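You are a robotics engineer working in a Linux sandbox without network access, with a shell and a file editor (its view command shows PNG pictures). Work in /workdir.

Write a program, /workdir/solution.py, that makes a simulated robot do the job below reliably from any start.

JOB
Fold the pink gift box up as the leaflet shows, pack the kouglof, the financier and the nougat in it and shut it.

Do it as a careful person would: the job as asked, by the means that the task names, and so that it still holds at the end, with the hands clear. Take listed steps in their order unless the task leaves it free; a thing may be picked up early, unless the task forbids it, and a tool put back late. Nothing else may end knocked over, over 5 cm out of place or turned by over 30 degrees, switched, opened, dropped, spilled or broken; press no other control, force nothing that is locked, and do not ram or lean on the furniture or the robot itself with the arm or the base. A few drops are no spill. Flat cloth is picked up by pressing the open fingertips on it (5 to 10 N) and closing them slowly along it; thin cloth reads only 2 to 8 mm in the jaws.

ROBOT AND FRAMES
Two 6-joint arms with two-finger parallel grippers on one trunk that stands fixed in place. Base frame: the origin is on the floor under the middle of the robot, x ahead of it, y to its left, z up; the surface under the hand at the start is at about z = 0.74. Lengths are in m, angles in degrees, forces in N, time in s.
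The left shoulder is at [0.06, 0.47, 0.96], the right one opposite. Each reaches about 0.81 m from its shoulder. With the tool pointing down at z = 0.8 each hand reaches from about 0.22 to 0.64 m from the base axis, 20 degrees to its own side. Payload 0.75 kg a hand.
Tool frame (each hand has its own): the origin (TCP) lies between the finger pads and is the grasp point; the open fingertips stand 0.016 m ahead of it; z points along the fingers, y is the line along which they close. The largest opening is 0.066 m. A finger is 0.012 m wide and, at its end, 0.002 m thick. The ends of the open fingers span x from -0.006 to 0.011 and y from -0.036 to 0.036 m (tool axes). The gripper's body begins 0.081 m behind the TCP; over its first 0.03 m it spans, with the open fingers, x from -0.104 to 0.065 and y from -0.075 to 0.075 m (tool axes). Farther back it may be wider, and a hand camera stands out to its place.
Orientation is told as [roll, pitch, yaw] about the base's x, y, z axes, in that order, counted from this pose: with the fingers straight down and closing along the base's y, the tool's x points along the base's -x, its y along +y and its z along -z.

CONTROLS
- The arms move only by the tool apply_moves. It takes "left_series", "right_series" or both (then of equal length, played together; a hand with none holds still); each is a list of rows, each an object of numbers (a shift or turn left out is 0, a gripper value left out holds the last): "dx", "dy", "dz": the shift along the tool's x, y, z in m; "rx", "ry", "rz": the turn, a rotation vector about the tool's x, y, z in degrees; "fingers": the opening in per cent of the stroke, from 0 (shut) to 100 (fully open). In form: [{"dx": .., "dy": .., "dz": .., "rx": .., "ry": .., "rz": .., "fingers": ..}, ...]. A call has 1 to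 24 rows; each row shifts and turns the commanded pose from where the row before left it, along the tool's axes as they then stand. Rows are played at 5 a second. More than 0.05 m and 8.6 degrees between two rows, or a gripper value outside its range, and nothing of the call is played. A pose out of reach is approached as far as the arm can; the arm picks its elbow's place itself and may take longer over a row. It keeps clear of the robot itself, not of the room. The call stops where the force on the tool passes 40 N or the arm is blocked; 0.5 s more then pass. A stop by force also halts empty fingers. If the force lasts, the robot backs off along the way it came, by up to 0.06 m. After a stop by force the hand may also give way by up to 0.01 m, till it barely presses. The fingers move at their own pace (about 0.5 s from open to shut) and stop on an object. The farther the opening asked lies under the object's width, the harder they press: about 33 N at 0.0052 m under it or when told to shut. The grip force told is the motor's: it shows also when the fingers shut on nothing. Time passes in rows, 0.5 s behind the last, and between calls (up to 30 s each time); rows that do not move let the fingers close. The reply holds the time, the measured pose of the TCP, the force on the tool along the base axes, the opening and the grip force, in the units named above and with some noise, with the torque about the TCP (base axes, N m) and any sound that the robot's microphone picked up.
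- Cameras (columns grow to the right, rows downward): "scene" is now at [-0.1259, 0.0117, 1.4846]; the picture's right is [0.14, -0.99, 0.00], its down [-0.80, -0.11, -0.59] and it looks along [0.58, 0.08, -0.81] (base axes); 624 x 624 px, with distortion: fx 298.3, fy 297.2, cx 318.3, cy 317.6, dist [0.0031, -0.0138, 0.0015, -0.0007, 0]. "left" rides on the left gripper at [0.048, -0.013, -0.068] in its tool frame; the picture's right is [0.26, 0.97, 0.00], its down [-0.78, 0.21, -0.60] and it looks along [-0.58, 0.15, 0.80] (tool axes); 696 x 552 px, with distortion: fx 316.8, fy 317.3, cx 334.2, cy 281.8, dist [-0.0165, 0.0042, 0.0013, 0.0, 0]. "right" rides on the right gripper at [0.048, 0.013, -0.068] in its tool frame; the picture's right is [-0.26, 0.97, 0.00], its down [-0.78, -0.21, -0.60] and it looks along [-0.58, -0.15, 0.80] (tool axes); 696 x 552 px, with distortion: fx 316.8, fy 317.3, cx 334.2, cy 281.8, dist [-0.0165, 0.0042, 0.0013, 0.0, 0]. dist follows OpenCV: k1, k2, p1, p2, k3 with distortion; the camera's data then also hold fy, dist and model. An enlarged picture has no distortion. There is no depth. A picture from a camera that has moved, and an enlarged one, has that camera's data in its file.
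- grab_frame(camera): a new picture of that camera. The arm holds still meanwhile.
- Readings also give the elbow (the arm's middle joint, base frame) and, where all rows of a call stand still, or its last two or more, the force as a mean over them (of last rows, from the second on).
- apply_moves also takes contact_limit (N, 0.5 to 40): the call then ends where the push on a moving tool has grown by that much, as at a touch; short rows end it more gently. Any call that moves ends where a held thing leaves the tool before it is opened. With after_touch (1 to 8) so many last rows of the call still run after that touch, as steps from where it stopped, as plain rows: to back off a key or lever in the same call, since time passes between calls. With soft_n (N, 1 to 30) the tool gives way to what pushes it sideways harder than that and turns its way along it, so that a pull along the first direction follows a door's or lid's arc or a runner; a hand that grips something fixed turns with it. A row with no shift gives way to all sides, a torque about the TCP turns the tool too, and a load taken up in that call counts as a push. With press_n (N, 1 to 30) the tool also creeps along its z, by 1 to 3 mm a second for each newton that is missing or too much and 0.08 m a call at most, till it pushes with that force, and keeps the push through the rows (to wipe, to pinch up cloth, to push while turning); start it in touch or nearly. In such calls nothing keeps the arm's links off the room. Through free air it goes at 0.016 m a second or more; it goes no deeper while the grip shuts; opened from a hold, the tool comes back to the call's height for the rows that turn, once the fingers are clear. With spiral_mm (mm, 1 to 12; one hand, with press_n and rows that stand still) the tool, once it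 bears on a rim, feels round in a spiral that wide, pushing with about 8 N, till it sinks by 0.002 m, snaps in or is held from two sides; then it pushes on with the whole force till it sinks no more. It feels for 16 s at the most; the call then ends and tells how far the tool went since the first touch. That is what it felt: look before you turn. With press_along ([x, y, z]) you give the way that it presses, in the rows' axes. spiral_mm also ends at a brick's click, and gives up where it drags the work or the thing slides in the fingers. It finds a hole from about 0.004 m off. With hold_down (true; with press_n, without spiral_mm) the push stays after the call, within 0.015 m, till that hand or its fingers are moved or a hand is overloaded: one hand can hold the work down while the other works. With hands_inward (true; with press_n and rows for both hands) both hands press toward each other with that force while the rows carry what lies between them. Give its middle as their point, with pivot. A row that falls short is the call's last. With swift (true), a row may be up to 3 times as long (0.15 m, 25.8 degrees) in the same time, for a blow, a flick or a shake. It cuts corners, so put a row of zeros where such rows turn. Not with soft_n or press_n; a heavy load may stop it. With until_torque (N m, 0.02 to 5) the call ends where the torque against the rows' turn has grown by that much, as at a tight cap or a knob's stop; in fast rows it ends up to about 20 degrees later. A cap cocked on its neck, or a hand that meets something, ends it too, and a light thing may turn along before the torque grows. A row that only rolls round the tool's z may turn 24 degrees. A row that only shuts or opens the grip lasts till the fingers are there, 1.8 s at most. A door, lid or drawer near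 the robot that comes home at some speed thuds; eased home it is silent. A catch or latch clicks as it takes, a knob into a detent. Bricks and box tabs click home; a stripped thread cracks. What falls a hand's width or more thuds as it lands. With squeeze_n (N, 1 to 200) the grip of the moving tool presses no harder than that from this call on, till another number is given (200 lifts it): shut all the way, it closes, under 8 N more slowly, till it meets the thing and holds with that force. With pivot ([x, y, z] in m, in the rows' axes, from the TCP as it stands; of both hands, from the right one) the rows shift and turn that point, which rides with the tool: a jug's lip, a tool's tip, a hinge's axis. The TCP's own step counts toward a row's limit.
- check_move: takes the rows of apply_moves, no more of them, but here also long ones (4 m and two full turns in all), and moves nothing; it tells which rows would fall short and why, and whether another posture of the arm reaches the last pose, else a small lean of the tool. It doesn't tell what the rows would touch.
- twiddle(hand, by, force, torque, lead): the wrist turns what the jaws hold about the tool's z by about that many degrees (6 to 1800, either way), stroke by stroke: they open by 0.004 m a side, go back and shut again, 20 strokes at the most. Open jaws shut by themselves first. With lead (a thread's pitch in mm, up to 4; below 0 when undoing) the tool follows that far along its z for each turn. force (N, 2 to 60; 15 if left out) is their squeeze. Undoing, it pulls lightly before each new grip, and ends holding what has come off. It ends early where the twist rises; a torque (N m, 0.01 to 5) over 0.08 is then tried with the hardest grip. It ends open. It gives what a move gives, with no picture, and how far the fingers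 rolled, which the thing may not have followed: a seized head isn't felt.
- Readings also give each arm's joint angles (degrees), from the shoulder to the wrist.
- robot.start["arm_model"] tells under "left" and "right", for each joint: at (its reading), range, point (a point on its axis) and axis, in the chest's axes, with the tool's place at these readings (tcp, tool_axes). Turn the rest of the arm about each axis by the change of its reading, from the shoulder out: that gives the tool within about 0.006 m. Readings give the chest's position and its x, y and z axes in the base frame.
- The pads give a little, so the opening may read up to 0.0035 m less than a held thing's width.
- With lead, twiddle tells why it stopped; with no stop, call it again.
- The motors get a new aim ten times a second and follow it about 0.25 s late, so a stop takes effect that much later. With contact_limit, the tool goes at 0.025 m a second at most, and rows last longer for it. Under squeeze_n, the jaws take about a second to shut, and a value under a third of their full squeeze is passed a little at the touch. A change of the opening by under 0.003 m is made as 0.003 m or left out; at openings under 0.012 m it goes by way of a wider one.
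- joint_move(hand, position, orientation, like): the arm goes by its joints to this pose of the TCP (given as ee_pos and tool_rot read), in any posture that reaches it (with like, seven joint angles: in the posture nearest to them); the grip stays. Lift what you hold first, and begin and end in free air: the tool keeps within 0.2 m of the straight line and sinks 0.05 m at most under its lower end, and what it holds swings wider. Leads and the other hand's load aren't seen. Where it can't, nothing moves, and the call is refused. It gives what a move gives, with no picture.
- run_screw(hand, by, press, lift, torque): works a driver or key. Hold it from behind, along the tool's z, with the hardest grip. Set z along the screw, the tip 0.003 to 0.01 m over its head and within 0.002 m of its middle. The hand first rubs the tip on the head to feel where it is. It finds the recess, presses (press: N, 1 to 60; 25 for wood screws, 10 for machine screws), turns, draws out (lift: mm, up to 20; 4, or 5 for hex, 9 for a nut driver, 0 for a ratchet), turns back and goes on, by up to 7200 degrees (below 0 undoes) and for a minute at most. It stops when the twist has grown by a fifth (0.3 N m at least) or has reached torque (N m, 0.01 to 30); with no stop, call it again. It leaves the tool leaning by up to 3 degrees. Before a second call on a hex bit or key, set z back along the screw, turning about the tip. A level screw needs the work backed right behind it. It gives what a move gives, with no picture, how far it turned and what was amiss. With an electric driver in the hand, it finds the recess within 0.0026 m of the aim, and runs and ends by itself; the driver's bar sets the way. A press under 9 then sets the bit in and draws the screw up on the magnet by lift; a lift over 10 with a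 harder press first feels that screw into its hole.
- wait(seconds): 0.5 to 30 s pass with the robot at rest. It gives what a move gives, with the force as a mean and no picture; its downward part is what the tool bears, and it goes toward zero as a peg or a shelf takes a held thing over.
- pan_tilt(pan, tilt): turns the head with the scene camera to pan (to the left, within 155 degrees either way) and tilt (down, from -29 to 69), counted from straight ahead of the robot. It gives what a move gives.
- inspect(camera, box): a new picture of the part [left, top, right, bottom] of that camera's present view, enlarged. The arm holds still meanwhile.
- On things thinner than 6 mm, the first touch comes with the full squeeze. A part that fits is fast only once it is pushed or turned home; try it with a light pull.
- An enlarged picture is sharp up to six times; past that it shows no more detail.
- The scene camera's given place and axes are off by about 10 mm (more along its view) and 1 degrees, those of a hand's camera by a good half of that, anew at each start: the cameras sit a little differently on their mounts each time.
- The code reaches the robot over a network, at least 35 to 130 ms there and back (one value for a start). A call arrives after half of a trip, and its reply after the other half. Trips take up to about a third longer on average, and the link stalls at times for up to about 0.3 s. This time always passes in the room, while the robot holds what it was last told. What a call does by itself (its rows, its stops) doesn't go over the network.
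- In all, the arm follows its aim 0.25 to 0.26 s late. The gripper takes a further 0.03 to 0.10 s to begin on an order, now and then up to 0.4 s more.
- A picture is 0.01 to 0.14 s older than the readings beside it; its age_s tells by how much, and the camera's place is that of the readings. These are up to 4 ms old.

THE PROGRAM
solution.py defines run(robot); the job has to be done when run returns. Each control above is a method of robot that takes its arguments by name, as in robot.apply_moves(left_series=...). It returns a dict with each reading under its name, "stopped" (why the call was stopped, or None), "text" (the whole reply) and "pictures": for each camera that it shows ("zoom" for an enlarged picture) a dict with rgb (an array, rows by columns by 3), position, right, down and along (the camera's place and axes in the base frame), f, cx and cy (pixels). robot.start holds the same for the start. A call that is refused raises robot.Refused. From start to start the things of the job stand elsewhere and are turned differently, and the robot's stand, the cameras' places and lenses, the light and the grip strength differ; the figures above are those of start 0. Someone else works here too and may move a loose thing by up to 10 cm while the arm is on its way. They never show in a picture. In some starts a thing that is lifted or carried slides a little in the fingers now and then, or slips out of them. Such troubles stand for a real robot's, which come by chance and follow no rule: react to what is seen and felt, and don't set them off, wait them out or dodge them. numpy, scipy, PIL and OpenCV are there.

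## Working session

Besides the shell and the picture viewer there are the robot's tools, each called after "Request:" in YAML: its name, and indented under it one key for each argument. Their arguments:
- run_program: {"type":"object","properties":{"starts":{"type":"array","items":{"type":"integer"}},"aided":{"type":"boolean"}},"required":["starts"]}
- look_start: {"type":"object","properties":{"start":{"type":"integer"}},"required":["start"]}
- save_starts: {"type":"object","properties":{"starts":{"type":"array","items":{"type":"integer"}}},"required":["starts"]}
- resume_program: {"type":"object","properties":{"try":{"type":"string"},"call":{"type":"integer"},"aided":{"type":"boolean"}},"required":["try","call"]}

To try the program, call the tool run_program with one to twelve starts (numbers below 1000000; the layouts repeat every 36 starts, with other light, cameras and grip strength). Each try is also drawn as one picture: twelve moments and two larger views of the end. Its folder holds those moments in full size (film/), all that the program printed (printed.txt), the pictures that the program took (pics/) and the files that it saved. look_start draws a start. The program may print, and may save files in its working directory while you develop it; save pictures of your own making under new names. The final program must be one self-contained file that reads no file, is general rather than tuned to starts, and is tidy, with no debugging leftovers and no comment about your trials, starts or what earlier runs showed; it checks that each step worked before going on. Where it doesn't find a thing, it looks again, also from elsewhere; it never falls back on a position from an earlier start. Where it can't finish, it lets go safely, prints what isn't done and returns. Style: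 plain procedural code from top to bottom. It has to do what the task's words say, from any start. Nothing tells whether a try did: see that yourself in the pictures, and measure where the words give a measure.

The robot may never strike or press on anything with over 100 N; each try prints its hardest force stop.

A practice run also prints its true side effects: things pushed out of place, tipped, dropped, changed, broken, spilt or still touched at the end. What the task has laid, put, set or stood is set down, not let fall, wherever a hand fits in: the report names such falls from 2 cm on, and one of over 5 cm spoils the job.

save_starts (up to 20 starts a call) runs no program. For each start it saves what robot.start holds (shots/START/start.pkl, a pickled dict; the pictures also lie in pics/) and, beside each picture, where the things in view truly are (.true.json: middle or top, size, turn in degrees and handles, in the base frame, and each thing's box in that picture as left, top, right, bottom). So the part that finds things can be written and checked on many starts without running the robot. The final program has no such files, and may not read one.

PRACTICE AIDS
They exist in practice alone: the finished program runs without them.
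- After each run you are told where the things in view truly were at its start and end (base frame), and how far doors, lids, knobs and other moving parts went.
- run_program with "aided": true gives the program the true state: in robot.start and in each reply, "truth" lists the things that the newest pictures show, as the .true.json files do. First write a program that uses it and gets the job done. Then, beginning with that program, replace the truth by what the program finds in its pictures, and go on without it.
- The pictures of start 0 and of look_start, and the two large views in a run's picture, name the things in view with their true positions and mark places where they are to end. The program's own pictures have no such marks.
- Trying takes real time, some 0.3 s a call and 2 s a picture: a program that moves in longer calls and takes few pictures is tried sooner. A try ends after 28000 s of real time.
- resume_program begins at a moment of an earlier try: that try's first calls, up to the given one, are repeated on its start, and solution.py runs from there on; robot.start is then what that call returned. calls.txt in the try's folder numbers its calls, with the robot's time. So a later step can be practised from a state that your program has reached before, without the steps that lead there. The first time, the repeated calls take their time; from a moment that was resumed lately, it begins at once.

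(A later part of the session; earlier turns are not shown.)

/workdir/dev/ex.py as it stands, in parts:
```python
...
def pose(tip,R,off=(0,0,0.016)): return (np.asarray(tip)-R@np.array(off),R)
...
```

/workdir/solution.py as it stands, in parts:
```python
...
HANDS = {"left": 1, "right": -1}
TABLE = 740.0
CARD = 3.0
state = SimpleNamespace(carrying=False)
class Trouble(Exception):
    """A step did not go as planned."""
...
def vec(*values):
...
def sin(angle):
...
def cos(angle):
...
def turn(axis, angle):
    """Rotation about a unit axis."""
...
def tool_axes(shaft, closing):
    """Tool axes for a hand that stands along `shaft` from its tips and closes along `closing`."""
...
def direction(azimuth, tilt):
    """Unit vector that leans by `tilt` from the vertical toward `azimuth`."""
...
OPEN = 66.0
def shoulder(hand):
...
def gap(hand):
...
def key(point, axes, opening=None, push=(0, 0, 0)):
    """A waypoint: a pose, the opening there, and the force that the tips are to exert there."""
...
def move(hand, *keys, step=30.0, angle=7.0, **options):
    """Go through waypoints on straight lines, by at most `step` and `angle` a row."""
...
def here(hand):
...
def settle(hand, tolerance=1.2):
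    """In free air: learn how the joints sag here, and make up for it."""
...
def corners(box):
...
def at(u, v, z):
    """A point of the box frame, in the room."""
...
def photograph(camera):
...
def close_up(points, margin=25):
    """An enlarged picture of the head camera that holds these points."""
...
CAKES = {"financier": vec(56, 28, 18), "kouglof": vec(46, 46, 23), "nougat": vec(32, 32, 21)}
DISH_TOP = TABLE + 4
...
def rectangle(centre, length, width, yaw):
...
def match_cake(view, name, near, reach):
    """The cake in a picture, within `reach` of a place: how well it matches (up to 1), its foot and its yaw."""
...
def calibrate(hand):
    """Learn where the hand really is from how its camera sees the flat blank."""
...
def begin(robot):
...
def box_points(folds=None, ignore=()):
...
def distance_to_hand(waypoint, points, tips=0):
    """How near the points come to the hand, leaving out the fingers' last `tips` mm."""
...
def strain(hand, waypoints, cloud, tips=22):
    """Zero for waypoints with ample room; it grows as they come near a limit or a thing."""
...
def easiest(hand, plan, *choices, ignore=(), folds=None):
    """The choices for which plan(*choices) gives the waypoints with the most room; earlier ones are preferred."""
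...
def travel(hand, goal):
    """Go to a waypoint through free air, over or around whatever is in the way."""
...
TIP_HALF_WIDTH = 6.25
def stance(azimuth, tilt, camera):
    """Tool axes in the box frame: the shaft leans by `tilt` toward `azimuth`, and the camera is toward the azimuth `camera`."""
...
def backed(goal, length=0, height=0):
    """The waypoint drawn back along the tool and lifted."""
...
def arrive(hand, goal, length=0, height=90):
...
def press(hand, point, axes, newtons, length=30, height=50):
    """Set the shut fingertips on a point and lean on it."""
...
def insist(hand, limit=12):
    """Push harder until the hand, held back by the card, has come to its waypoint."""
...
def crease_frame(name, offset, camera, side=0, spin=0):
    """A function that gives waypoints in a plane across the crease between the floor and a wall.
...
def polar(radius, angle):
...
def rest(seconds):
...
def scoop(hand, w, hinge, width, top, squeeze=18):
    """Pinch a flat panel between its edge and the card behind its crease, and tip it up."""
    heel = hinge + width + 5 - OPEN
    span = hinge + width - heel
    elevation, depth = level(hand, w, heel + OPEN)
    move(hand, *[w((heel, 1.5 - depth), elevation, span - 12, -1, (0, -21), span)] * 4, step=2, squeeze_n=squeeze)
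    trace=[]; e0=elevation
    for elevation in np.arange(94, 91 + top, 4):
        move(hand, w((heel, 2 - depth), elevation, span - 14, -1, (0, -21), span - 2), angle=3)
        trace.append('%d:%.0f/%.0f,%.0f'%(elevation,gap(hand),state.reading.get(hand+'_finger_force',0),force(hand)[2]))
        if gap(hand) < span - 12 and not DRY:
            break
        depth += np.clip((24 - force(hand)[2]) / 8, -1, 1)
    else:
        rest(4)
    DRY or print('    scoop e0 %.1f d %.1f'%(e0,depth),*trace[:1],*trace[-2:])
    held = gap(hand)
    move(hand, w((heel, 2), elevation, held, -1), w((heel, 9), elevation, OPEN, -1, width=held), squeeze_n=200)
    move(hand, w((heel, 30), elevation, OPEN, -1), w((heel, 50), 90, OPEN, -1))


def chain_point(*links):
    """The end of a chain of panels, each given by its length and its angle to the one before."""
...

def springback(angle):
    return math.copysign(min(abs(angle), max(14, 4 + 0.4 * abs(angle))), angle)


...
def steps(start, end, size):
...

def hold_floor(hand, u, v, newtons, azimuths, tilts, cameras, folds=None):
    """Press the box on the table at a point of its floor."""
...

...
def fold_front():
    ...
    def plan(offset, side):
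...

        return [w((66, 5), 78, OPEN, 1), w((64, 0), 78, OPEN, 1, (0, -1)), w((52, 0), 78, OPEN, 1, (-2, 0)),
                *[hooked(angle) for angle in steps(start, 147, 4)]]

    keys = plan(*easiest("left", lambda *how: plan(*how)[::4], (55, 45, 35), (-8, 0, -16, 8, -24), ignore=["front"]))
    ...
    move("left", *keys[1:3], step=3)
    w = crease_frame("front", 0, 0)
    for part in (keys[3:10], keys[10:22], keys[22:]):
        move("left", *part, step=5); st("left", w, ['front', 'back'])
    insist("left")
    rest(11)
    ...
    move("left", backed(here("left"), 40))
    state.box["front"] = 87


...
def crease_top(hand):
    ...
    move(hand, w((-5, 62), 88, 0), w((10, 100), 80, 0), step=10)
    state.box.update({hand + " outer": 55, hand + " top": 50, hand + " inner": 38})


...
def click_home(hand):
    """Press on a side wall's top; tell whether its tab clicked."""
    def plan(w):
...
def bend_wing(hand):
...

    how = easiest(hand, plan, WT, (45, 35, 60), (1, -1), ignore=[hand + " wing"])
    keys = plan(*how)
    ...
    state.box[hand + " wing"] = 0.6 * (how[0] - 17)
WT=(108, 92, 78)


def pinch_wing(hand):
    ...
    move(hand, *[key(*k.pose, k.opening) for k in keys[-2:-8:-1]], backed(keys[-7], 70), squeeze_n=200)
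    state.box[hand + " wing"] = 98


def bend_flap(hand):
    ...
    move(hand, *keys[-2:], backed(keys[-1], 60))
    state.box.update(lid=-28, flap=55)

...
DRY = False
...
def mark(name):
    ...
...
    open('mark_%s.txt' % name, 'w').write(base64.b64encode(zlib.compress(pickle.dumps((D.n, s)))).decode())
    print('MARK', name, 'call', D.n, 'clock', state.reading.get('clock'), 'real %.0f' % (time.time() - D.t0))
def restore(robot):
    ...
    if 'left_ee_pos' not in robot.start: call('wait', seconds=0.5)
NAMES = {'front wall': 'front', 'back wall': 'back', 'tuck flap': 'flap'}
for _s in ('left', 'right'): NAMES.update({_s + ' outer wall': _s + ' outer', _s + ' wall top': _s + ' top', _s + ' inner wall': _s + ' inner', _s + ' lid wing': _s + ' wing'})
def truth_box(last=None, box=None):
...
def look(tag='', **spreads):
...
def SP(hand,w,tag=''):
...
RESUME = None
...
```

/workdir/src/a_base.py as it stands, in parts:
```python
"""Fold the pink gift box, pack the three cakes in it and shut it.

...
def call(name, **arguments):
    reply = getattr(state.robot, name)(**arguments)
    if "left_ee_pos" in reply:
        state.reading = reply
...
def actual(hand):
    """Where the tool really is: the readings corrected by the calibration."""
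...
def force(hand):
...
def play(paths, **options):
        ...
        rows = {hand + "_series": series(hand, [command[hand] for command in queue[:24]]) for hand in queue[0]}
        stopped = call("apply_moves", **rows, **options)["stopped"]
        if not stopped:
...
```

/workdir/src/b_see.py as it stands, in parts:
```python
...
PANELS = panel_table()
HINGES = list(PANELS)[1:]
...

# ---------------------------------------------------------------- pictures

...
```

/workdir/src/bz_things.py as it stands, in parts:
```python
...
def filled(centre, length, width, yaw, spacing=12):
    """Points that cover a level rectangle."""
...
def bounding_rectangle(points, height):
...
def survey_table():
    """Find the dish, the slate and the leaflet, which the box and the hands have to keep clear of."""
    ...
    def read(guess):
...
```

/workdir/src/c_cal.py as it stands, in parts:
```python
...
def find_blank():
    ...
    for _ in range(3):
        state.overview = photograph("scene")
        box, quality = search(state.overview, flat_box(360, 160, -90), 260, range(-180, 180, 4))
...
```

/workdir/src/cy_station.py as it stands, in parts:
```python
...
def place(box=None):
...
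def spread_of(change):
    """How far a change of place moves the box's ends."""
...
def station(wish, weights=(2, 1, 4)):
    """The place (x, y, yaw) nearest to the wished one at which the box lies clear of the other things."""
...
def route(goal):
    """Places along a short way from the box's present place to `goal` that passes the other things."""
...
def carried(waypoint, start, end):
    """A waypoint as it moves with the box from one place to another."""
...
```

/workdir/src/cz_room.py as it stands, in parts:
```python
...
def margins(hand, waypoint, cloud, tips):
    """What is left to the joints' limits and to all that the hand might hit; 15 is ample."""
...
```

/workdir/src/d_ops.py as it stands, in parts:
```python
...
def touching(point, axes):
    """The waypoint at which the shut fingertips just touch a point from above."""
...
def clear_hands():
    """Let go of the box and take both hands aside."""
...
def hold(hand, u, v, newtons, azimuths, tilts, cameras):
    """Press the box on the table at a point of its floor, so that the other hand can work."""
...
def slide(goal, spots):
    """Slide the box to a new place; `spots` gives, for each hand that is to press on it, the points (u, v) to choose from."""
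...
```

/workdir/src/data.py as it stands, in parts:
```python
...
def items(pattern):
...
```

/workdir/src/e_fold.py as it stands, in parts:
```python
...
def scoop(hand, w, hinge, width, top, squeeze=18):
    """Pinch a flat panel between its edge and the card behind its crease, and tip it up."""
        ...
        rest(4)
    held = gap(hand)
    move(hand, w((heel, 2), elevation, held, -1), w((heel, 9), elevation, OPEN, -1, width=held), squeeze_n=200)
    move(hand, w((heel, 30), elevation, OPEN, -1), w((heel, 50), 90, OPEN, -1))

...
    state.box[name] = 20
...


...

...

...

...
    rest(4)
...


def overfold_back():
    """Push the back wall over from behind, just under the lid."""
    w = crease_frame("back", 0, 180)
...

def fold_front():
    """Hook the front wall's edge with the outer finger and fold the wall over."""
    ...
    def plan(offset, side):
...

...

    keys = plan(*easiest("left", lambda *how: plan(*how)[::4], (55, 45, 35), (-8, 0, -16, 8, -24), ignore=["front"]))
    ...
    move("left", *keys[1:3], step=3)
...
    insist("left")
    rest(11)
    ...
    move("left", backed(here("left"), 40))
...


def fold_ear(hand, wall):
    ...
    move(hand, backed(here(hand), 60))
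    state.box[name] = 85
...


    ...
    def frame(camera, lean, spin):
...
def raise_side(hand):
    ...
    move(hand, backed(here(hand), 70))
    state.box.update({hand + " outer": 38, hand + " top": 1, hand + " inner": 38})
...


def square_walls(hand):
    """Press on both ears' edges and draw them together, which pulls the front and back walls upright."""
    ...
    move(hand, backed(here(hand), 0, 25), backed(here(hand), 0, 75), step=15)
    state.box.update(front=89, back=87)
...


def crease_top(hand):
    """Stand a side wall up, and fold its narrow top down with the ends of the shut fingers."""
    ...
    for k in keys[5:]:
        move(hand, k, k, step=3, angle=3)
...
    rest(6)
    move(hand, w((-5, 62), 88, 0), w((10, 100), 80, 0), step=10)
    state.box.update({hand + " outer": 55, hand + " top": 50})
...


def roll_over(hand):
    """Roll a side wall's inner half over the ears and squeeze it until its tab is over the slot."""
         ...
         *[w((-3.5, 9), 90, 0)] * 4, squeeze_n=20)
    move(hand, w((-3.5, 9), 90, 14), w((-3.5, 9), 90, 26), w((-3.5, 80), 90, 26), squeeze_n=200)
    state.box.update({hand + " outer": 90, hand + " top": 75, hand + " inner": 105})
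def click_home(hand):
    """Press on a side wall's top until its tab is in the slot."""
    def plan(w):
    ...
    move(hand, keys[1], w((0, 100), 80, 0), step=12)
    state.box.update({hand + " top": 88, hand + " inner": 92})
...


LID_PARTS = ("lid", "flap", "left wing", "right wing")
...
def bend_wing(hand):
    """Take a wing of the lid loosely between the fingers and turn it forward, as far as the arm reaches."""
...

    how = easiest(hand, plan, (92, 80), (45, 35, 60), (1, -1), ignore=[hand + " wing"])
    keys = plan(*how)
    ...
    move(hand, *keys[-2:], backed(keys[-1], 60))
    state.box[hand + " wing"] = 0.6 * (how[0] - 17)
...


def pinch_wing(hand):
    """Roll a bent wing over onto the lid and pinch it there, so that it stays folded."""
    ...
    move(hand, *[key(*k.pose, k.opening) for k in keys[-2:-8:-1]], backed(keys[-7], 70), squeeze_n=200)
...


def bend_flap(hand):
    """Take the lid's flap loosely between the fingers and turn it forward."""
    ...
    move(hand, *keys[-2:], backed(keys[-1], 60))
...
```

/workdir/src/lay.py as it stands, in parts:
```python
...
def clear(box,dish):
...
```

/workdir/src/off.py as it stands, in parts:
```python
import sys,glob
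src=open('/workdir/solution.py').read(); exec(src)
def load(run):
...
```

```bash
cd /workdir/src; python3 - <<'E'
import re
s=open('e_fold.py').read()
def cut(name):
    global s
    a=s.index('def %s('%name); b=s.index('\ndef ',a+5)+1; s=s[:a]+s[b:]
def sub(a,b):
    global s
    assert a in s,a; s=s.replace(a,b)
for n in ('rest','chain_point','springback','steps','hold_floor','tip_up','overfold_back'): cut(n)
s=re.sub(r'; (SP|peek|st|tell)\(.*\n','\n',s)
s=re.sub(r'\n +(SP|peek|st|tell)\(.*(?=\n)','',s)
sub("    trace=[]; e0=elevation\n","")
s=re.sub(r" +trace.append.*\n","",s); s=re.sub(r" +DRY or print.*\n","",s); sub(" and not DRY","")
sub("WT=(108, 92, 78)\n",""); sub("plan, WT, ","plan, (92, 80), ")
sub('def fold_front():','''def tip_up(hand, name, frame, hinge, width, top=40):
    """Scoop a flat panel so that its edge stays off the table; `frame` gives the crease's frame."""
    scoop(hand, crease_frame(*frame), hinge, width, top)
    state.box[name] = 20
    look({name: (0, 36)})


def lift_lid():
    """Hook the flap's edge, pinch the lid and swing it up, which sets the back wall well off the table."""
    w, flap = crease_frame("back", 0, 180), state.box["flap"]
    edge = chain_point((157.5, 0), (51.8, flap))

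    def hooked(share):
        elevation = 78 - 25 * share
        tip = chain_point((57.8, 28 * share), (99.7, 20 * share), (51.8, flap + 6 * share))
        return w(tip - polar(edge[1] + 8 * share, elevation), elevation, OPEN, 1, (-2, 0.5))

    def pinched(back, lid, opening, newtons=0, reach=83, tip=0):
        point = chain_point((57.8, back), (reach, lid)) + polar(1.5 * tip, back + lid - 90)
        return w(point, back + lid, opening, tip, polar(newtons, back + lid + 90))

    arrive("left", w((edge[0] + 10, 4), 78, OPEN, 1), 0, 45)
    move("left", w((edge[0] + 8, 0), 78, OPEN, 1), w((edge[0] - 4, 0), 78, OPEN, 1, (-2, 0)), step=4)
    move("left", *[hooked(share) for share in steps(0, 1, 0.05)])
    move("left", pinched(28, 20, OPEN, 2, 113, 1), pinched(28, 20, OPEN, 2, 83, 1), step=8)
    move("left", pinched(28, 20, 3, 0, 83, 1), *[pinched(28, 20, 0)] * 3)
    if gap("left") < 0.8:
        raise Trouble("the lid is not between the fingers")
    move("left", *[pinched(back, lid, 0, newtons, 97) for back, lid, newtons in ((60, 14, 3), (80, 12, 4), (100, 10, 5))],
         step=12, angle=5)
    rest(4)
    move("left", pinched(75, 5, 0, 1, 97), pinched(50, 4, 0, 0, 97), step=20)
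    move("left", pinched(50, 4, 50, 0, 97), w(polar(228, 52), 62, 50))
    state.box.update(back=48, lid=5)
    look({"back": (0, 75), "lid": (-15, 30), "flap": (0, 36)})


def overfold_back():
    """Push the back wall over from behind, just under the lid."""
    w = crease_frame("back", 0, 180)
    entry = min(44, state.box["back"] + 0.7 * state.box["lid"] - 4)

    def behind(radius, angle, elevation, newtons):
        return w(polar(radius, angle) + polar(3.5, angle - 90), elevation, 45, -1, polar(newtons, angle + 90))

    travel("left", w(polar(232, entry + 4), 64, 45, -1))
    move("left", w(polar(232, entry), 64, 45, -1), behind(190, entry, 63, 0), behind(175, 65, 58, 1), behind(150, 85, 58, 2),
         behind(100, 92, 58, 3), step=20)
    move("left", behind(47, 95, 58, 5), step=10)
    move("left", *[behind(46, a, 58 + (a - 95) * 0.1, 5 + (a - 95) * 0.14) for a in steps(95, 147, 4)], step=5)
    insist("left")
    rest(11)
    move("left", behind(50, 120, 60, 3), behind(50, 95, 58, 0), behind(55, 75, 55, 0), step=10)
    move("left", backed(here("left"), 130))
    state.box.update({"back": 86, "lid": -24, "flap": 14, "left back ear": -21, "right back ear": -21})
    look({"back": (30, 100), "lid": (-45, 15), "flap": (-10, 36)})


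def fold_front():''')
sub('''        return [w((66, 5), 78, OPEN, 1), w((64, 0), 78, OPEN, 1, (0, -1)), w((52, 0), 78, OPEN, 1, (-2, 0)),
                *[hooked(angle) for angle in steps(start, 147, 4)]]
''','''        entry = [w((66, 5), 78, OPEN, 1), w((64, 0), 78, OPEN, 1, (0, -1)), w((52, 0), 78, OPEN, 1, (-2, 0))]
        return (entry if start < 40 else [hooked(start - 20)] * 3) + [hooked(angle) for angle in steps(start, 147, 4)]
''')
sub('''    w = crease_frame("front", 0, 0)
    for part in (keys[3:10], keys[10:22], keys[22:]):
        move("left", *part, step=5)
''','''    move("left", *keys[3:], step=5)
''')
sub('''    state.box["front"] = 87
''','''    state.box.update({"front": 87, "left front ear": -14, "right front ear": -14})
    look({"front": (0, 100)})
''')
sub('''    state.box[name] = 85
''','''    state.box[name] = 85
    look({name: (-30, 105)})
''')
sub('''hand + " inner": 38})


def square''','''hand + " inner": 38})
    look({hand + " outer": (0, 60), hand + " inner": (0, 70)})


def square''')
sub('''    state.box.update(front=89, back=87)
''','''    state.box.update(front=89, back=87)
    look({"front": (70, 100), "back": (70, 100)})
''')
sub('''        move(hand, k, k, step=3, angle=3)
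    rest(6)
''','''        move(hand, k, k, step=3, angle=3)
    insist(hand, 4)
    rest(6)
''')
sub('''hand + " top": 50, hand + " inner": 38})
''','''hand + " top": 50})
    look({hand + " outer": (20, 85), hand + " top": (0, 80)})
''')
sub("    held = gap(hand)\n    move(hand, w((-3.5, 9), 90, 14)","    move(hand, w((-3.5, 9), 90, 14)")
sub('''; tell whether its tab clicked."""''',''' until its tab is in the slot."""''')
sub('''    state.box.update({hand + " top": 88, hand + " inner": 92})
''','''    state.box.update({hand + " top": 88, hand + " inner": 92})
    look({hand + " outer": (40, 100)})
''')
sub('''(how[0] - 17)
''','''(how[0] - 17)
    look({hand + " wing": (0, 80)})
''')
sub('''    state.box[hand + " wing"] = 98
''','''    state.box[hand + " wing"] = 100
    look({hand + " wing": (0, 125)})
''')
sub('''    state.box.update(lid=-28, flap=55)''','''    state.box.update(lid=-25, flap=47)
    look({"lid": (-50, 10), "flap": (0, 80)})''')
open('e_fold.py','w').write(s)
E
cat > f_pack.py <<'E'


# ---------------------------------------------------------------- carrying, packing and shutting

PLACES = {"financier": (-53, 11), "kouglof": (-2, 13), "nougat": (51, 15)}
LIKENESS = {"financier": 0.8, "kouglof": 0.6, "nougat": 0.84}


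def grip(hand, newtons):
    """Shut the fingers gently until they hold what is between them."""
    state.arms[hand].opening = 0
    move(hand, *[here(hand)] * 4, squeeze_n=newtons)


def carry(goal):
    """Pinch the front wall and slide the box to a new place."""
    if spread_of(goal - place()) < 22:
        return
    clear_hands()
    look()
    way = route(goal)

    def plan(u, tilt, camera):
        pinch = key(at(u, -51.5 - 32 * cos(state.box["front"]), 32), stance(180, tilt, camera), 0)
        return [backed(pinch, 0, 55)] + [carried(pinch, place(), stop) for stop in way[::2]]

    keys = plan(*easiest("left", plan, (-40, 40), (0, 15), (180, 0), ignore=["front"], moving=True))[1:]
    arrive("left", key(*keys[0].pose, 34), 0, 55)
    grip("left", 12)
    if gap("left") < 0.8:
        raise Trouble("the front wall is not between the fingers")
    move("left", *keys[1:], keys[-1], step=12, angle=4)
    state.box.update(zip(("x", "y", "yaw"), goal))
    move("left", *[key(*keys[-1].pose, 24)] * 2, key(keys[-1].pose[0] + Z * 70, keys[-1].pose[1], 24), squeeze_n=200)
    clear_hands()
    look()


def inside_box(foot):
    """Whether a cake's foot is on the box's floor."""
    u, v, _ = (foot - at(0, 0, 0)) @ turn(Z, state.box["yaw"])
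    return abs(u) < 95 and abs(v) < 48


def find_cake(name):
    """Look for a cake with the head camera: where it was last seen, on the dish, and then all around."""
    centre = state.dish.mean(0)
    last = state.cakes[name].foot if name in state.cakes else centre
    around = [(vec(x, y, 0), 120) for x in (340, 540) for y in (-300, -100, 100, 300)]
    for near, reach in ((last, 110), (centre, 130), (at(0, 0, 0), 120), *around):
        near = vec(*near[:2], DISH_TOP)
        view = close_up(rectangle(near, 2 * reach, 2 * reach, 0), 40)
        cake = match_cake(view, name, match_cake(view, name, near, reach).foot, 8)
        if cake.quality > LIKENESS[name]:
            state.cakes[name] = cake
            return cake
    raise Trouble("the %s is not in sight" % name)


def cake_points(name):
    cake, (length, width, height) = state.cakes[name], CAKES[name]
    points = np.concatenate([filled(cake.foot + Z * z, length, width, cake.yaw, 6) for z in (height / 2, height)])
    return points[np.hypot(*(points - cake.foot).T[:2]) < (24 if name == "kouglof" else 40)]


def cake_key(foot, azimuth, tilt, flip, opening):
    """The waypoint at which the fingers are around a cake that stands on `foot`."""
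    shaft = direction(azimuth, tilt)
    return key(foot + Z * (4 + TIP_HALF_WIDTH * sin(tilt)) - 7 * shaft * (1, 1, 0),
               tool_axes(shaft, flip * direction(azimuth + 90, 90)), opening)


def plan_cake(name):
    """The waypoints at the cake and at its place in the box that leave the hand most room."""
    cake, width, cloud = state.cakes[name], CAKES[name][1], box_points()
    others = np.concatenate([cake_points(other) for other in state.cakes if other != name] + [np.zeros((0, 3))])

    def best(point, azimuths, tilt, flip, openings):
        keys = [cake_key(point, azimuth, tilt, flip, min(OPEN, width + more)) for azimuth in azimuths for more in openings]
        costs = [strain("right", [k, backed(k, 0, 35), backed(k, 0, 70)], cloud, 12)
                 + 8 * max(0, 5 - distance_to_hand(k, others)) ** 2 - k.opening for k in keys]
        return min(costs), keys[int(np.argmin(costs))]

    grips = cake.yaw + np.arange(0, 360, {"financier": 180, "kouglof": 30, "nougat": 90}[name])
    options = [(a + b + tilt / 2, taken, given) for tilt in range(6, 39, 4) for flip in (1, -1)
               for a, taken in [best(cake.foot, grips, tilt, flip, (20, 14, 9))]
               for b, given in [best(at(*PLACES[name], CARD + 1), state.box["yaw"] + vec(-90, -80, -100, -70), tilt, flip, (7,))]]
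    return min(options, key=lambda option: option[0])[1:]


def hover_over(name):
    """Bring the right hand over a cake, going by its own camera; return the waypoints for taking and for giving."""
    for _ in range(3):
        taken, given = plan_cake(name)
        travel("right", backed(key(*taken.pose, OPEN), 0, 50))
        settle("right")
        view, planned = photograph("right"), state.cakes[name]
        for other, known in state.cakes.items():
            near = match_cake(view, other, known.foot, 14)
            far = match_cake(view, other, match_cake(view, other, known.foot, 110).foot, 8)
            cake = near if near.quality > far.quality - 0.1 else far
            if cake.quality > LIKENESS[other] - 0.12 * (cake is near):
                state.cakes[other] = cake
        if state.cakes[name] is planned:
            raise Trouble("the %s is not under the hand" % name)
        if np.linalg.norm(state.cakes[name].foot - planned.foot) < 15:
            return plan_cake(name)
    raise Trouble("the %s does not keep its place" % name)


def pack(name):
    """Take a cake and set it down in the box."""
    hand, width = "right", CAKES[name][1]
    taken, given = hover_over(name)
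    travel(hand, backed(taken, 0, 35))
    settle(hand)
    move(hand, taken, step=12)
    settle(hand)
    move(hand, *[key(*taken.pose, width + 8)] * 2)
    grip(hand, 2.5)
    if gap(hand) < width - 8:
        raise Trouble("the %s is not between the fingers" % name)
    state.carrying = True
    move(hand, backed(here(hand), 0, 45), step=12)
    travel(hand, backed(key(*given.pose, 0), 0, 76))
    settle(hand)
    move(hand, backed(key(*given.pose, 0), 0, 8), step=12)
    settle(hand)
    move(hand, key(*given.pose), step=4)
    state.carrying = False
    move(hand, given, given, given, backed(given, 0, 76), step=15, squeeze_n=200)
    state.cakes[name].foot = at(*PLACES[name], CARD + 1)


def hold_wall():
    """Press the box on the table at the top of its right wall, clear of the lid's way."""
    if state.holds.get("right") == "wall":
        return
    clear_hands()
    look()
    point = at(100, -15, 61)
    how = easiest("right", lambda *how: [key(point + Z * 5, stance(*how), 0)], (0, -15), (50, 56, 44), (0, 180),
                  folds={"lid": 20}, ignore=["right top", "right outer", "right inner", "right wing"])
    press("right", touching(point, stance(*how)), 20)
    state.holds["right"] = "wall"
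    look()


def shut_lid():
    """Bring the lid down by its flap, which the front fingertip steers in behind the front wall."""
    lid, flap = state.box["back"] + state.box["lid"] - 90, state.box["flap"]

    def plan(offset, side, camera):
        w = crease_frame("back", offset, 180, side, camera)

        def on_flap(lid, flap, elevation, newtons=0, clear=0):
            point = vec(0, 57.8) + chain_point((99.7, 90 + lid), (36, flap)) + polar(1.5 + clear, lid + flap)
            return w(point, elevation, 60, -1, polar(newtons, 265 + lid))

        def on_lid(lid, reach, newtons):
            return w(vec(0, 57.8) + polar(reach, 90 + lid) + polar(1.5, lid), 92, 60, 1, (0, -newtons))

        way = ((0, flap + 12, 80, 2), (15, 88, 82, 5), (30, 106, 85, 6), (45, 117, 88, 7))
        return [on_flap(lid, flap, 80, 0, 6), *[on_flap(*how) for how in way if how[0] > lid],
                on_flap(55, 122, 92, 8), on_flap(60, 121, 95, 8), on_flap(65, 117, 97, 8),
                on_lid(74, 44, 7), on_lid(82, 48, 8), on_lid(89, 49, 8)]

    keys = plan(*easiest("left", plan, (50, 40, 30), (8, 0, 16), (180, 0), ignore=[*LID_PARTS, "front"]))
    arrive("left", keys[0], 50, 0)
    move("left", *keys[1:-5], step=6)
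    move("left", *keys[-5:-2], step=4)
    move("right", backed(here("right"), 20, 6), backed(here("right"), 60, 20), step=8)
    state.holds.clear()
    move("left", *keys[-2:], keys[-1], step=4)
    move("left", backed(here("left"), 0, 40), step=10)
    state.box.update(lid=88, flap=92)
    clear_hands()
    look({"lid": (0, 93)})


def press_lid():
    """Press the lid home at its front edge."""
    def touch(*how):
        return touching(at(0, -38, 60), stance(*how))

    press("left", touch(*easiest("left", lambda *how: [backed(touch(*how), 0, 3)], (180,), (8, 16), (180, 0, 90))), 10)
    rest(3)
    clear_hands()
    look({"lid": (0, 93)})
E
cat > g_job.py <<'E'


# ---------------------------------------------------------------- the job

def withdraw():
    """After a mishap: let go of whatever the fingers pinch, and back both hands out."""
    state.carrying = False
    for hand in sorted(HANDS, key=lambda hand: hand in state.holds):
        start = here(hand)
        if hand in state.holds or start.pose[0][2] > TABLE + 230:
            continue
        start.opening = max(start.opening, min(OPEN, gap(hand) + 10) if gap(hand) > 0.8 else 0)
        for way_out in (backed(start, 70, 15), backed(start, 30, 60), backed(start, 50)):
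            try:
                move(hand, start, start, way_out, step=10, squeeze_n=200)
                break
            except Trouble:
                start = here(hand)
    clear_hands()


def achieve(what, done, step, hinges=None, tries=3):
    """Repeat a step until its result shows.  `hinges` gives the ranges of those that a mishap may leave anywhere."""
    for _ in range(tries):
        if done():
            return
        try:
            step()
        except Trouble as trouble:
            print("While %s: %s." % (what, trouble))
            withdraw()
            look(hinges)
    if not done():
        raise Trouble(what + " did not work")


def bent(name, angle):
    return lambda: state.box[name] > angle


def get_ready():
    """Calibrate both hands and survey the table."""
    calibrate("left")
    survey_table()
    state.front_edge = min(c[:, 0].min() for c in corners(state.box))
    goal = station(vec(np.clip(state.leaflet - 285, 275, 320), 205, -62))

    def within_reach():
        return np.linalg.norm(at(150, 0, 0) - shoulder("right")) < 700

    achieve("drawing the blank nearer", within_reach,
            lambda: slide(station(vec(320, 180, state.box["yaw"]), (1, 1, 50)), {"left": [(0, 35)]}))
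    calibrate("right")
    return goal


def raise_back(goal):
    def hold_floor():
        hold("right", 85, -20, 25, (-15, 0, -30), (46, 40), (-90,))

    def tip_flap():
        hold_floor()
        tip_up("left", "flap", ("back", -20, 180), 157.5, 51.8)

    def lift():
        achieve("tipping the flap up", bent("flap", 11), tip_flap, {"flap": (0, 36)}, 5)
        hold_floor()
        lift_lid()

    def overfold():
        hold_floor()
        overfold_back()

    hinges = {"back": (0, 100), "lid": (-45, 30), "flap": (-10, 36)}
    achieve("sliding the blank", lambda: spread_of(goal - place()) < 35,
            lambda: slide(goal, {"right": [(150, 0), (135, 25), (85, -20)], "left": [(-60, 60), (-85, 0), (-60, 130)]}))
    achieve("lifting the lid", bent("back", 28), lift, hinges)
    achieve("folding the back wall", bent("back", 76), overfold, hinges)


def raise_front():
    def hold_floor():
        hold("right", 135, 5, 27, (-15, 0, -30), (30, 36, 42, 47), (-90,))

    def tip(name, frame, *how):
        if name == "right inner":
            hold("right", 85, -20, 25, (-15, 0, -30), (46, 40), (-90,))
        tip_up("left", name, frame, *how)

    def fold():
        hold_floor()
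        fold_front()

    goal = station(vec(390, 160, -105), (4, 1, 4))
    achieve("sliding the box", lambda: spread_of(goal - place()) < 35,
            lambda: slide(goal, {"right": [(150, 0), (135, -20), (85, -20)], "left": [(-85, 0), (-130, -10)]}))
    for name, frame, *how in (("right inner", ("right outer", -28, -90, 16), 65, 55.8),
                              ("left inner", ("left outer", -28, -90, 16), 65, 55.8),
                              ("front", ("front", -95, 180, 16), 0, 57.3, 36)):
        achieve("tipping the %s wall up" % name, bent(name, 11), lambda: tip_up("left", name, frame, *how), {name: (0, 36)}, 5)
    achieve("folding the front wall", bent("front", 76), fold, {"front": (0, 100)})


def raise_strip(hand):
    """Turn both ears of one side in and bend that side's strip up."""
    def held(step, *how):
        if hand == "right":
            hold("left", -30, 0, 25, (-90, 180, -135), (8, 14, 20), (0,))
        else:
            hold("right", 30, 0, 25, (0, -45, -90), (8, 14, 20, 26), (180, 0, -90, 90))
        step(hand, *how)

    for wall in ("front", "back"):
        name = "%s %s ear" % (hand, wall)
        achieve("folding the " + name, bent(name, 66), lambda: held(fold_ear, wall), {name: (-30, 105)})
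    achieve("raising the %s side" % hand, bent(hand + " outer", 22), lambda: held(raise_side),
            {hand + " outer": (0, 60), hand + " inner": (0, 70)})


def hold_beside(hand):
    """Hold the box so that this hand can work at its side wall."""
    if hand == "right":
        hold("left", -65, 0, 22, (-90, 180, -135), (8, 14, 20), (0, 180))
    else:
        hold("right", 50, -5, 22, (0, -25, -45), (8, 14, 20), (90, 180, -90))


def lock_side(hand):
    """Roll a side wall over the ears until its tab clicks into the floor."""
    def lock():
        if min(state.box["front"], state.box["back"]) < 86:
            clear_hands()
            square_walls(hand)
        hold_beside(hand)
        crease_top(hand)
        roll_over(hand)
        click_home(hand)

    clicks = state.clicks
    achieve("locking the %s wall" % hand, lambda: state.clicks > clicks and state.box[hand + " outer"] > 82, lock,
            {hand + " outer": (20, 100), hand + " top": (0, 100), hand + " inner": (20, 120)})


def fold_wing(hand):
    def fold():
        if hand == "right":
            hold("left", -20, -8, 22, (-135, 180, -90), (8, 14, 0), (180, 90, 0, -90))
        else:
            hold_beside(hand)
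        if state.box[hand + " wing"] < 25:
            bend_wing(hand)
        pinch_wing(hand)

    achieve("folding the %s wing" % hand, bent(hand + " wing", 84), fold, {hand + " wing": (0, 125)})


def bring(wish, weights=(2, 1, 4)):
    """Carry the box as near to a wished place as there is room."""
    goal = station(vec(max(wish[0], state.front_edge + 65), *wish[1:]), weights)
    achieve("moving the box", lambda: spread_of(goal - place()) < 25, lambda: carry(goal))


def pack_cakes():
    def packed():
        clear_hands()
        return all([inside_box(find_cake(name).foot) for name in CAKES])

    def pack_the_rest():
        for name in CAKES:
            if not inside_box(state.cakes[name].foot):
                pack(name)

    state.cakes, obstacles, state.obstacles = {}, state.obstacles, state.fixtures
    achieve("packing the cakes", packed, pack_the_rest, tries=6)
    state.obstacles = obstacles


def shut_box():
    def shut():
        hold_wall()
        achieve("bending the flap", bent("flap", 36), lambda: (hold_wall(), bend_flap("left")), hinges)
        hold_wall()
        shut_lid()

    hinges = {"lid": (-50, 93), "flap": (0, 100)}
    achieve("shutting the lid", bent("lid", 80), shut, hinges)
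    press_lid()


def run(robot):
    try:
        begin(robot)
        raise_back(get_ready())
        raise_front()
        raise_strip("right")
        bring((325, 110, -95))
        lock_side("right")
        raise_strip("left")
        lock_side("left")
        fold_wing("left")
        bring((325, 110, -95))
        fold_wing("right")
        bring((320, 60, -45))
        pack_cakes()
        bring((335, 110, -85))
        shut_box()
    except Trouble as trouble:
        print("The job is not done: %s." % trouble)
        withdraw()
E
grep -n "DRY\|peek\|note(\|SP(" [a-g]*_*.py; grep -n "right.*hold_floor\|tip_up\|tips\|drag" /workdir/runs/05[01]_start8/solution.py | tail -12; tail -22 /workdir/runs/051_start8/solution.py | cut -c1-220 | grep -v RESUME
```

```text
/workdir/runs/051_start8/solution.py:393:    tips, tool = forward(view.camera, view.joints + (state.arms[view.camera].offset if offset is None else offset))
/workdir/runs/051_start8/solution.py:394:    return tips + tool @ point, tool @ axes
/workdir/runs/051_start8/solution.py:682:    """Set the shut fingertips on a point and lean on it."""
/workdir/runs/051_start8/solution.py:689:    """Make the fingertips press down with this force."""
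/workdir/runs/051_start8/solution.py:718:def drag(hands, *goal):
/workdir/runs/051_start8/solution.py:719:    """Slide the box to a new place (x, y, yaw) under the fingertips that press on it."""
/workdir/runs/051_start8/solution.py:776:    """Press both open fingertips down, the outer one on the table; return the elevation and depth at which both bear."""
/workdir/runs/051_start8/solution.py:822:def tip_up(hand, w, name, hinge, width, top=40):
/workdir/runs/051_start8/solution.py:884:    """Poke an ear round into the box with the shut fingertips."""
/workdir/runs/051_start8/solution.py:990:        tip_up('left',lambda:crease_frame('left outer',-28,(0,-1,0),16),'left inner',65,55.8); mark('strips')
/workdir/runs/051_start8/solution.py:991:        tip_up('left',lambda:crease_frame('front',-95,(-1,0,0),16),'front',0,57.3,36); mark('fs')
/workdir/runs/051_start8/solution.py:993:        let_go('right',80,20); hold_floor('left',-80,5); look(); mark('hl')
    print(' %s tip %.1f %.1f F %.1f %.1f g %.1f/%.0fN a %s (%.0f %.0f %.0f)'%(tag,(t-o)@out,t[2]-TABLE,force(hand)@out,force(hand)[2],gap(hand),state.reading[hand+'_finger_force'],[b[p] for p in panels],b['x'],b['y'],b['

def look(tag='', **spreads):
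    v = close_up(np.vstack(corners(state.box)), 60)
    t = truth_box(box={**state.box, 'x': state.box['x'] - 8, 'y': state.box['y'] - 2})
    print('#%d' % D.n, tag, short(t)); t.pop('tilt', 0)
    state.box = {**t, 'x': t['x'] + 8, 'y': t['y'] + 2}
def run(robot):
    try:
        restore(robot); hand='left'
        look()
        move('left',key(at(170,-60,110),here('left').pose[1]),key(at(-170,-60,110),here('left').pose[1]))
        tip_up('left',lambda:crease_frame('left outer',-28,(0,-1,0),16),'left inner',65,55.8); mark('strips')
        tip_up('left',lambda:crease_frame('front',-95,(-1,0,0),16),'front',0,57.3,36); mark('fs')
        hold_floor('right',135,0,25,36); fold_front(); look(); mark('front')
        let_go('right',80,20); hold_floor('left',-80,5); look(); mark('hl')
        for wall in('front','back'): fold_ear('right',wall); look()
        mark('ears')
        raise_side('right'); look(); mark('raised')
    except Trouble as e: print('TROUBLE',e)
    finally: dump()
```

```bash
cd /workdir/runs; for r in 049 050; do tail -16 ${r}_start8/solution.py | grep -v RESUME | sed -n '/^def run/,$p' | cut -c1-200 | head -9; done; grep -A12 "^def scoop" 040_start8/solution.py | head -0; tail -12 040_start8/solution.py | grep -v RESUME | cut -c1-200 | head -8
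```

```text
        for lo in(0,.5):
            move(hand,*[hooked(lo+s/20) for s in range(1,11)]); st(hand,w,P3,lo+.5)
        move(hand,lid_key(w,28,20,OPEN,1,0,30),lid_key(w,28,20,OPEN,1,0),step=8); st(hand,w,P3,'deep'); photograph(hand)
        move(hand,lid_key(w,28,20,3,1,0),*[lid_key(w,28,20,0,0,0)]*3); st(hand,w,P3,'shut'); mark('g')
        way=[(28,20),(60,15),(90,0),(110,-20),(125,-38),(136,-50)]
        for a,b in zip(way,way[1:]):
            move(hand,lid_key(w,(a[0]+b[0])/2,(a[1]+b[1])/2,0),lid_key(w,*b,0),step=8,angle=3); st(hand,w,P3,b)
        rest(8); st(hand,w,P3,'held')
```

```bash
cd /workdir/runs; for r in 049 050; do sed -n '/^RESUME/,$p' ${r}_start8/solution.py | tail -n +2 | cut -c1-180 | head -9; done
```

```text
def run(robot):
    try:
        restore(robot); hand='left'
        move(hand,key(at(-100,130,260),here(hand).pose[1],0)); play({hand:swing(hand,key(at(-100,20,260),stance(-90,5,(-1,0,0)),0))})
        hold_floor('left',-85,0,22); lean('right',22); peek('pressed',keep=False)
        drag(HANDS,395,250,-108); let_go('left',60,40); let_go('right',80,60); play({'right':swing('right',park_key('right'))}); look('s2'); mark('s2')
        tip_up('left',lambda:crease_frame('right outer',-28,(0,-1,0),16),'right inner',65,55.8)
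        move('left',key(at(170,-60,110),here('left').pose[1]),key(at(-170,-60,110),here('left').pose[1]))
        tip_up('left',lambda:crease_frame('left outer',-28,(0,-1,0),16),'left inner',65,55.8); mark('strips')
def run(robot):
    try:
        restore(robot); hand='left'
        move(hand,key(at(-100,130,260),here(hand).pose[1],0)); play({hand:swing(hand,key(at(-100,20,260),stance(-90,5,(-1,0,0)),0))})
        hold_floor('left',-85,0,22); lean('right',22); peek('pressed',keep=False)
        [drag(HANDS,*g) for g in ((335,202,-68),(355,218,-80),(375,235,-95),(395,250,-108))]; let_go('left',60,40); let_go('right',80,60); play({'right':swing('right',park_key('rig
        tip_up('left',lambda:crease_frame('right outer',-28,(0,-1,0),16),'right inner',65,55.8)
        move('left',key(at(170,-60,110),here('left').pose[1]),key(at(-170,-60,110),here('left').pose[1]))
        tip_up('left',lambda:crease_frame('left outer',-28,(0,-1,0),16),'left inner',65,55.8); mark('strips')
```

```bash
cd /workdir/src; python3 - <<'E'
s=open('g_job.py').read()
def sub(a,b):
    global s
    assert a in s,a; s=s.replace(a,b)
a=s.index('    def tip(name'); b=s.index('    def fold():'); s=s[:a]+s[b:]
sub('''    goal = station(vec(np.clip(state.leaflet - 285, 275, 320), 205, -62))

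''','\n'); sub('    return goal\n',''); sub('def raise_back(goal):','def raise_back():')
sub('''    hinges = {"back": (0, 100), "lid": (-45, 30)''','''    goal = station(vec(np.clip(state.leaflet - 285, 275, 320), 205, -62))
    hinges = {"back": (0, 100), "lid": (-45, 30)''')
sub('        raise_back(get_ready())\n','        get_ready()\n        raise_back()\n')
open('g_job.py','w').write(s)
E
cat > dbg.py <<'E'


# ---- development aids
import pickle, base64, zlib, time, traceback, inspect as _inspect
np.set_printoptions(linewidth=200, suppress=True, precision=1)
D = SimpleNamespace(n=0, log=[], views=[], truth={}, last=[], t0=time.time(), shown={}, off=None, stack=[], trace=set(), cheat=False, lines=[], part=0, dry=False, tb=None)
def say(*a): D.lines.append('%4d %s' % (D.n, ' '.join(map(str, a))))
_print = print
def print(*a): say('PRINT', *a); _print('#%d' % D.n, *a)
_call = call
def call(name, **arguments):
    r = _call(name, **arguments); D.n += 1
    if r.get('pictures'):
        D.last = r.get('truth', [])
        for t in D.last: D.truth[t['name'].replace('pink gift box ', '')] = t
    if name == 'apply_moves':
        D.log.append((D.n, list(D.stack), [k[:-7] for k in arguments if k.endswith('_series')], {h: (a.command, a.aim, a.push, a.way.copy(), a.sag.copy(), a.offset.copy(), a.opening) for h, a in state.arms.items()},
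                      {k: v for k, v in r.items() if k not in ('pictures', 'truth', 'text')}))
    for l in r['text'].split('\n'):
        if 'heard' in l: say('   ', l[:120])
    if r.get('stopped'): say('    STOP', r['stopped'][:160])
    return r
_as_view = as_view
def as_view(picture, camera):
    p = {**picture, 'rgb': cv2.imencode('.jpg', picture['rgb'][..., ::-1], [cv2.IMWRITE_JPEG_QUALITY, 96, cv2.IMWRITE_JPEG_SAMPLING_FACTOR, cv2.IMWRITE_JPEG_SAMPLING_FACTOR_444])[1]}
    D.views.append((D.n, camera, p, {k: x for k, x in state.reading.items() if k not in ('pictures', 'truth', 'text')}, dict(getattr(state, 'box', {})), D.last, dict(state.mounts), {h: a.offset for h, a in state.arms.items()}))
    return _as_view(picture, camera)
def dump():
    pickle.dump((D.log, D.views), open('log%02d.pkl' % D.part, 'wb')); D.part += 1; D.log, D.views = [], []
    open('trace.txt', 'w').write('\n'.join(D.lines) + '\n')
def mark(name):
    s = {k: v for k, v in vars(state).items() if k not in ('robot', 'reading', 'shots')}
    if 'overview' in s: s['overview'] = SimpleNamespace(**{**vars(s['overview']), 'rgb': np.zeros((624, 1, 1), 'u1'), 'colours': None})
    open('mark_%s.txt' % name, 'w').write(base64.b64encode(zlib.compress(pickle.dumps((D.n, s, D.off, name)))).decode())
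    say('MARK', name, 'call', D.n, 'clock', state.reading.get('clock'), 'real %.0f' % (time.time() - D.t0))
def restore(robot):
    D.n, s, D.off, name = pickle.loads(zlib.decompress(base64.b64decode(RESUME)))
    vars(state).update(s); state.robot = robot; state.shots = []; state.reading = robot.start
    if 'left_ee_pos' not in robot.start: call('wait', seconds=0.5)
    return name
NAMES = {'front wall': 'front', 'back wall': 'back', 'tuck flap': 'flap'}
for _s in ('left', 'right'): NAMES.update({_s + ' outer wall': _s + ' outer', _s + ' wall top': _s + ' top', _s + ' inner wall': _s + ' inner', _s + ' lid wing': _s + ' wing'})
def truth_box(last=None, box=None):
    b = dict(box if box is not None else state.box); last = D.last if last is None else last
    for t in last:
        n = t['name'].replace('pink gift box ', '')
        if n == 'pink gift box': b['x'], b['y'], b['yaw'], b['tilt'] = t['centre'][0] * 1000, t['centre'][1] * 1000, t['yaw'], t['tilt']
        if 'now' in t and NAMES.get(n, n) in PANELS: b[NAMES.get(n, n)] = t['now']
    return b
def abbr(h): return ''.join(w[0] for w in h.split()) if ' ' in h else h
def short(b):
    ch = [h for h in HINGES if abs(D.shown.get(h, 0) - b[h]) > 2.5]; D.shown.update({h: b[h] for h in ch})
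    return '(%.0f %.0f %.0f%s) ' % (b['x'], b['y'], b['yaw'], ' tilt %s' % b['tilt'] if b.get('tilt') else '') + ' '.join('%s %.0f' % (abbr(h), b[h]) for h in ch)
def tips():
    B = turn(Z, state.box['yaw']); out = []
    for h, a in state.arms.items():
        if a.aim[0][2] < TABLE + 230:
            p = actual(h)[0]; f = lambda v: '%.0f %.0f %.0f' % tuple(B.T @ v)
            out.append('%s[%s e %s F %s g%.0f]' % (h[0], f(p - at(0, 0, 0)), f(p - a.aim[0]), f(force(h)), gap(h)))
    return ' '.join(out)
def peek(tag):
    if D.truth: close_up(np.vstack(corners(state.box)), 40); D.tb = truth_box(box=D.tb)
    say('   ', tag, short(D.tb) if D.truth else '', tips())
_look = look
def look(loose=None):
    _look(loose); b = state.box
    if not D.truth: return say('    look', short(b), 'q %.2f' % state.support)
    t = D.tb = truth_box(box=D.tb)
    if D.off is None: D.off = place() - place(t)
    e = place() - place(t) - D.off
    bad = [h for h in HINGES if abs(b[h] - t[h]) > (5 if h in (loose or ()) else 9)]
    if loose or bad or spread_of(e) > 7 or state.support < 0.7:
        say('    look', short(t), '| q %.2f' % state.support, 'E %s' % e if spread_of(e) > 7 else '', *['%s %.0f!%.0f' % (abbr(h), b[h], t[h]) for h in bad])
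    if D.cheat:
        b.update({h: t[h] for h in bad if abs(b[h] - t[h]) > 10})
        if spread_of(e) > 18: b.update(zip(('x', 'y', 'yaw'), place(t) + D.off))
MN = ['q1', 'q2', 'q3', 'q4', 'q5', 'q6', 'plat', 'table', 'things', 'other', 'box']
def note(hand, what, keys, cloud, tips, limit):
    m = np.min([margins(hand, k, cloud, tips) for k in keys], axis=0)
    bad = ' '.join('%s %.0f' % (n, v) for n, v in zip(MN, m) if v < limit)
    if bad: say('    plan', hand[0], what, '|', bad)
_easiest = easiest
def easiest(hand, plan, *choices, **o):
    best = _easiest(hand, plan, *choices, **o); keys = plan(*best); cloud = box_points(o.get('folds'), o.get('ignore', ()))
    note(hand, str(best).replace(' ', ''), keys[:2] if o.get('moving') else keys, cloud, 22, 5)
    if o.get('moving'): note(hand, 'moving', keys[2:], None, 22, 5)
    return best
_play = play
def play(paths, **o):
    caller = _inspect.stack(0)[1].function
    if caller == 'travel':
        for h, rows in paths.items(): note(h, 'travel', rows, box_points(), 0, -1)
    _play(paths, **o)
    if caller == 'move' and D.stack and D.stack[-1] in D.trace and _inspect.stack(0)[2].function == D.stack[-1]: peek('L%d' % (_inspect.stack(0)[2].lineno - globals()['_' + D.stack[-1]].__code__.co_firstlineno))
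_rest = rest
def rest(seconds): _rest(seconds); D.dry or peek('peak')
def wrapped(name):
    f = globals()['_' + name] = globals()[name]
    def g(*a, **k):
        D.dry or D.stack or mark('c%d' % D.n) or D.lines.pop()
        say('  ' * len(D.stack) + name, *[np.round(x) if isinstance(x, np.ndarray) else x for x in a[:3] if isinstance(x, (str, int, np.ndarray))]); D.stack.append(name)
        try: return f(*a, **k)
        finally: D.stack.pop()
    globals()[name] = g
for _n in 'calibrate slide carry tip_up lift_lid overfold_back fold_front fold_ear raise_side square_walls crease_top roll_over click_home bend_wing pinch_wing bend_flap pack shut_lid press_lid withdraw'.split(): wrapped(_n)
_press = press
def press(hand, *a): _press(hand, *a); say('    pressed', tips())
_grip = grip
def grip(hand, n): _grip(hand, n); say('    grip', tips())
_find_cake = find_cake
def find_cake(name):
    c = _find_cake(name); t = D.truth.get(name)
    say('    cake', name, 'q %.2f' % c.quality, np.round(c.foot[:2]), c.yaw, t and (t['centre'], t['yaw'], t['tilt'])); return c
STAGES = [l.strip() for l in SOURCE_RUN.split('\n')]
def run(robot):
    try:
        first = 0
        if RESUME: restore(robot); first = state.stage
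        for i in range(first, min(len(STAGES), LAST)):
            state.stage, state.robot = i, robot
            if i: say('==', i, STAGES[i]); D.dry or (mark('s%d' % i), dump())
            exec(STAGES[i], globals(), {'robot': robot})
        print('END', state.reading.get('clock'), 'real %.0f' % (time.time() - D.t0))
    except Trouble as trouble:
        print('NOT DONE stage', state.stage, trouble); D.dry or withdraw()
    except Exception:
        print(traceback.format_exc()[-700:])
    finally: D.dry or (mark('end'), dump())
LAST = 99
E
cat > mk.sh <<'E'
#!/bin/bash
# mk.sh [-f] | [-r RUNDIR MARK] [python statements]
cd /workdir/src
P="a_base.py b_see.py bz_things.py c_cal.py cy_station.py cz_room.py d_ops.py e_fold.py f_pack.py g_job.py"
if [ "$1" = "-f" ]; then cat $P > ../solution.py; python3 -m py_compile ../solution.py; exit; fi
R="RESUME = None"
if [ "$1" = "-r" ]; then d=$(ls -d /workdir/runs/$2* | head -1); R="RESUME = '$(cat $d/mark_$3.txt)'"; grep "MARK $3 " $d/trace.txt; shift 3; fi
{ cat $P; echo; echo "SOURCE_RUN = '''$(sed -n '/^def run(robot)/,/except Trouble/p' g_job.py | sed '1,2d;$d')'''"; cat dbg.py; echo "$R"; echo "$@"; } > ../solution.py
python3 -m py_compile ../solution.py
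E
cat > data2.py <<'E'
# logged pictures with truth
import pickle,glob,os
exec(open('/workdir/solution.py').read()); print=_print
state.arms={h:SimpleNamespace(offset=np.zeros(6)) for h in HANDS}
def views(pattern,first=0,stop=10**9):
    for d in sorted(glob.glob('/workdir/runs/'+pattern)):
        T={}; tb=None
        for f in sorted(glob.glob(d+'/log*.pkl')):
            for n,cam,pic,r,box,last,m,o in pickle.load(open(f,'rb'))[1]:
                for t in last: T[t['name']]=t
                if box: tb=truth_box(last,tb or box); tb.pop('tilt',0)
                if not first<=n<=stop: continue
                if pic['rgb'].ndim<3: pic={**pic,'rgb':cv2.imdecode(pic['rgb'],1)[...,::-1]}
                state.mounts=m; state.reading=r
                for h in HANDS: state.arms[h].offset=o[h]
                v=_as_view(pic,cam); v.name='%s#%d'%(d.split('/')[-1].replace('_start','.'),n); v.belief=box; v.T=dict(T); v.last=last; v.n=n; v.reading=r; v.truth=tb; v.raw=pic['rgb']
                yield v
E
./mk.sh; cat > /tmp/b.py <<'E'
exec(open('/workdir/src/data2.py').read())
for s in (0,3,7,10,11,13,14,16):
    v=list(views('069_start%d'%s,20))[-1]; photograph=lambda c:v; state.box=v.belief; survey_table()
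    d=v.T['gold cake dish']; sl=v.T['slate platter']['centre']; low=state.dish[state.dish[:,2]<750]; f=state.fixtures; S=f[f[:,2]==745]; L=f[f[:,2]==740]
    print(s,'dish',low.mean(0)[:2]-np.array(d['centre'][:2])*1000,np.round(bounding_rectangle(low,0)[1:3]),'slate',S[:,0].mean().round()-sl[0]*1000,(S[:,1].min()-sl[1]*1000+90).round(),'leaf',state.leaflet,state.leaflet-sl[0]*1000,L[:,1].min()-sl[1]*1000,L[:,1].max()-sl[1]*1000)
E
python3 /tmp/b.py
```

```text
0 dish [ 0.9 -5. ] [268. 112.] slate 8.0 -11.0 leaf 530.0 95.0 -100.0 -10.0
3 dish [8.3 1.9] [273. 119.] slate -10.0 -3.0 leaf 674.0 189.0 -656.0 -206.0
7 dish [ 3. -0.] [271. 117.] slate 9.0 -2.0 leaf 578.0 193.0 -682.0 -232.0
10 dish [6.3 0.8] [120. 274.] slate 12.0 1.0 leaf 569.0 184.0 -643.0 -193.0
11 dish [2.9 0.8] [123. 268.] slate -9.0 -3.0 leaf 671.0 186.0 -740.0 -290.0
13 dish [9.4 9.2] [117. 270.] slate -23.0 4.0 leaf 752.0 217.0 -778.0 -328.0
14 dish [11.5  0.2] [265. 120.] slate -1.0 -1.0 leaf 635.0 200.0 -618.0 -153.0
16 dish [5.8 2.8] [114. 266.] slate 34.0 -8.0 leaf 683.0 198.0 -658.0 -208.0
```

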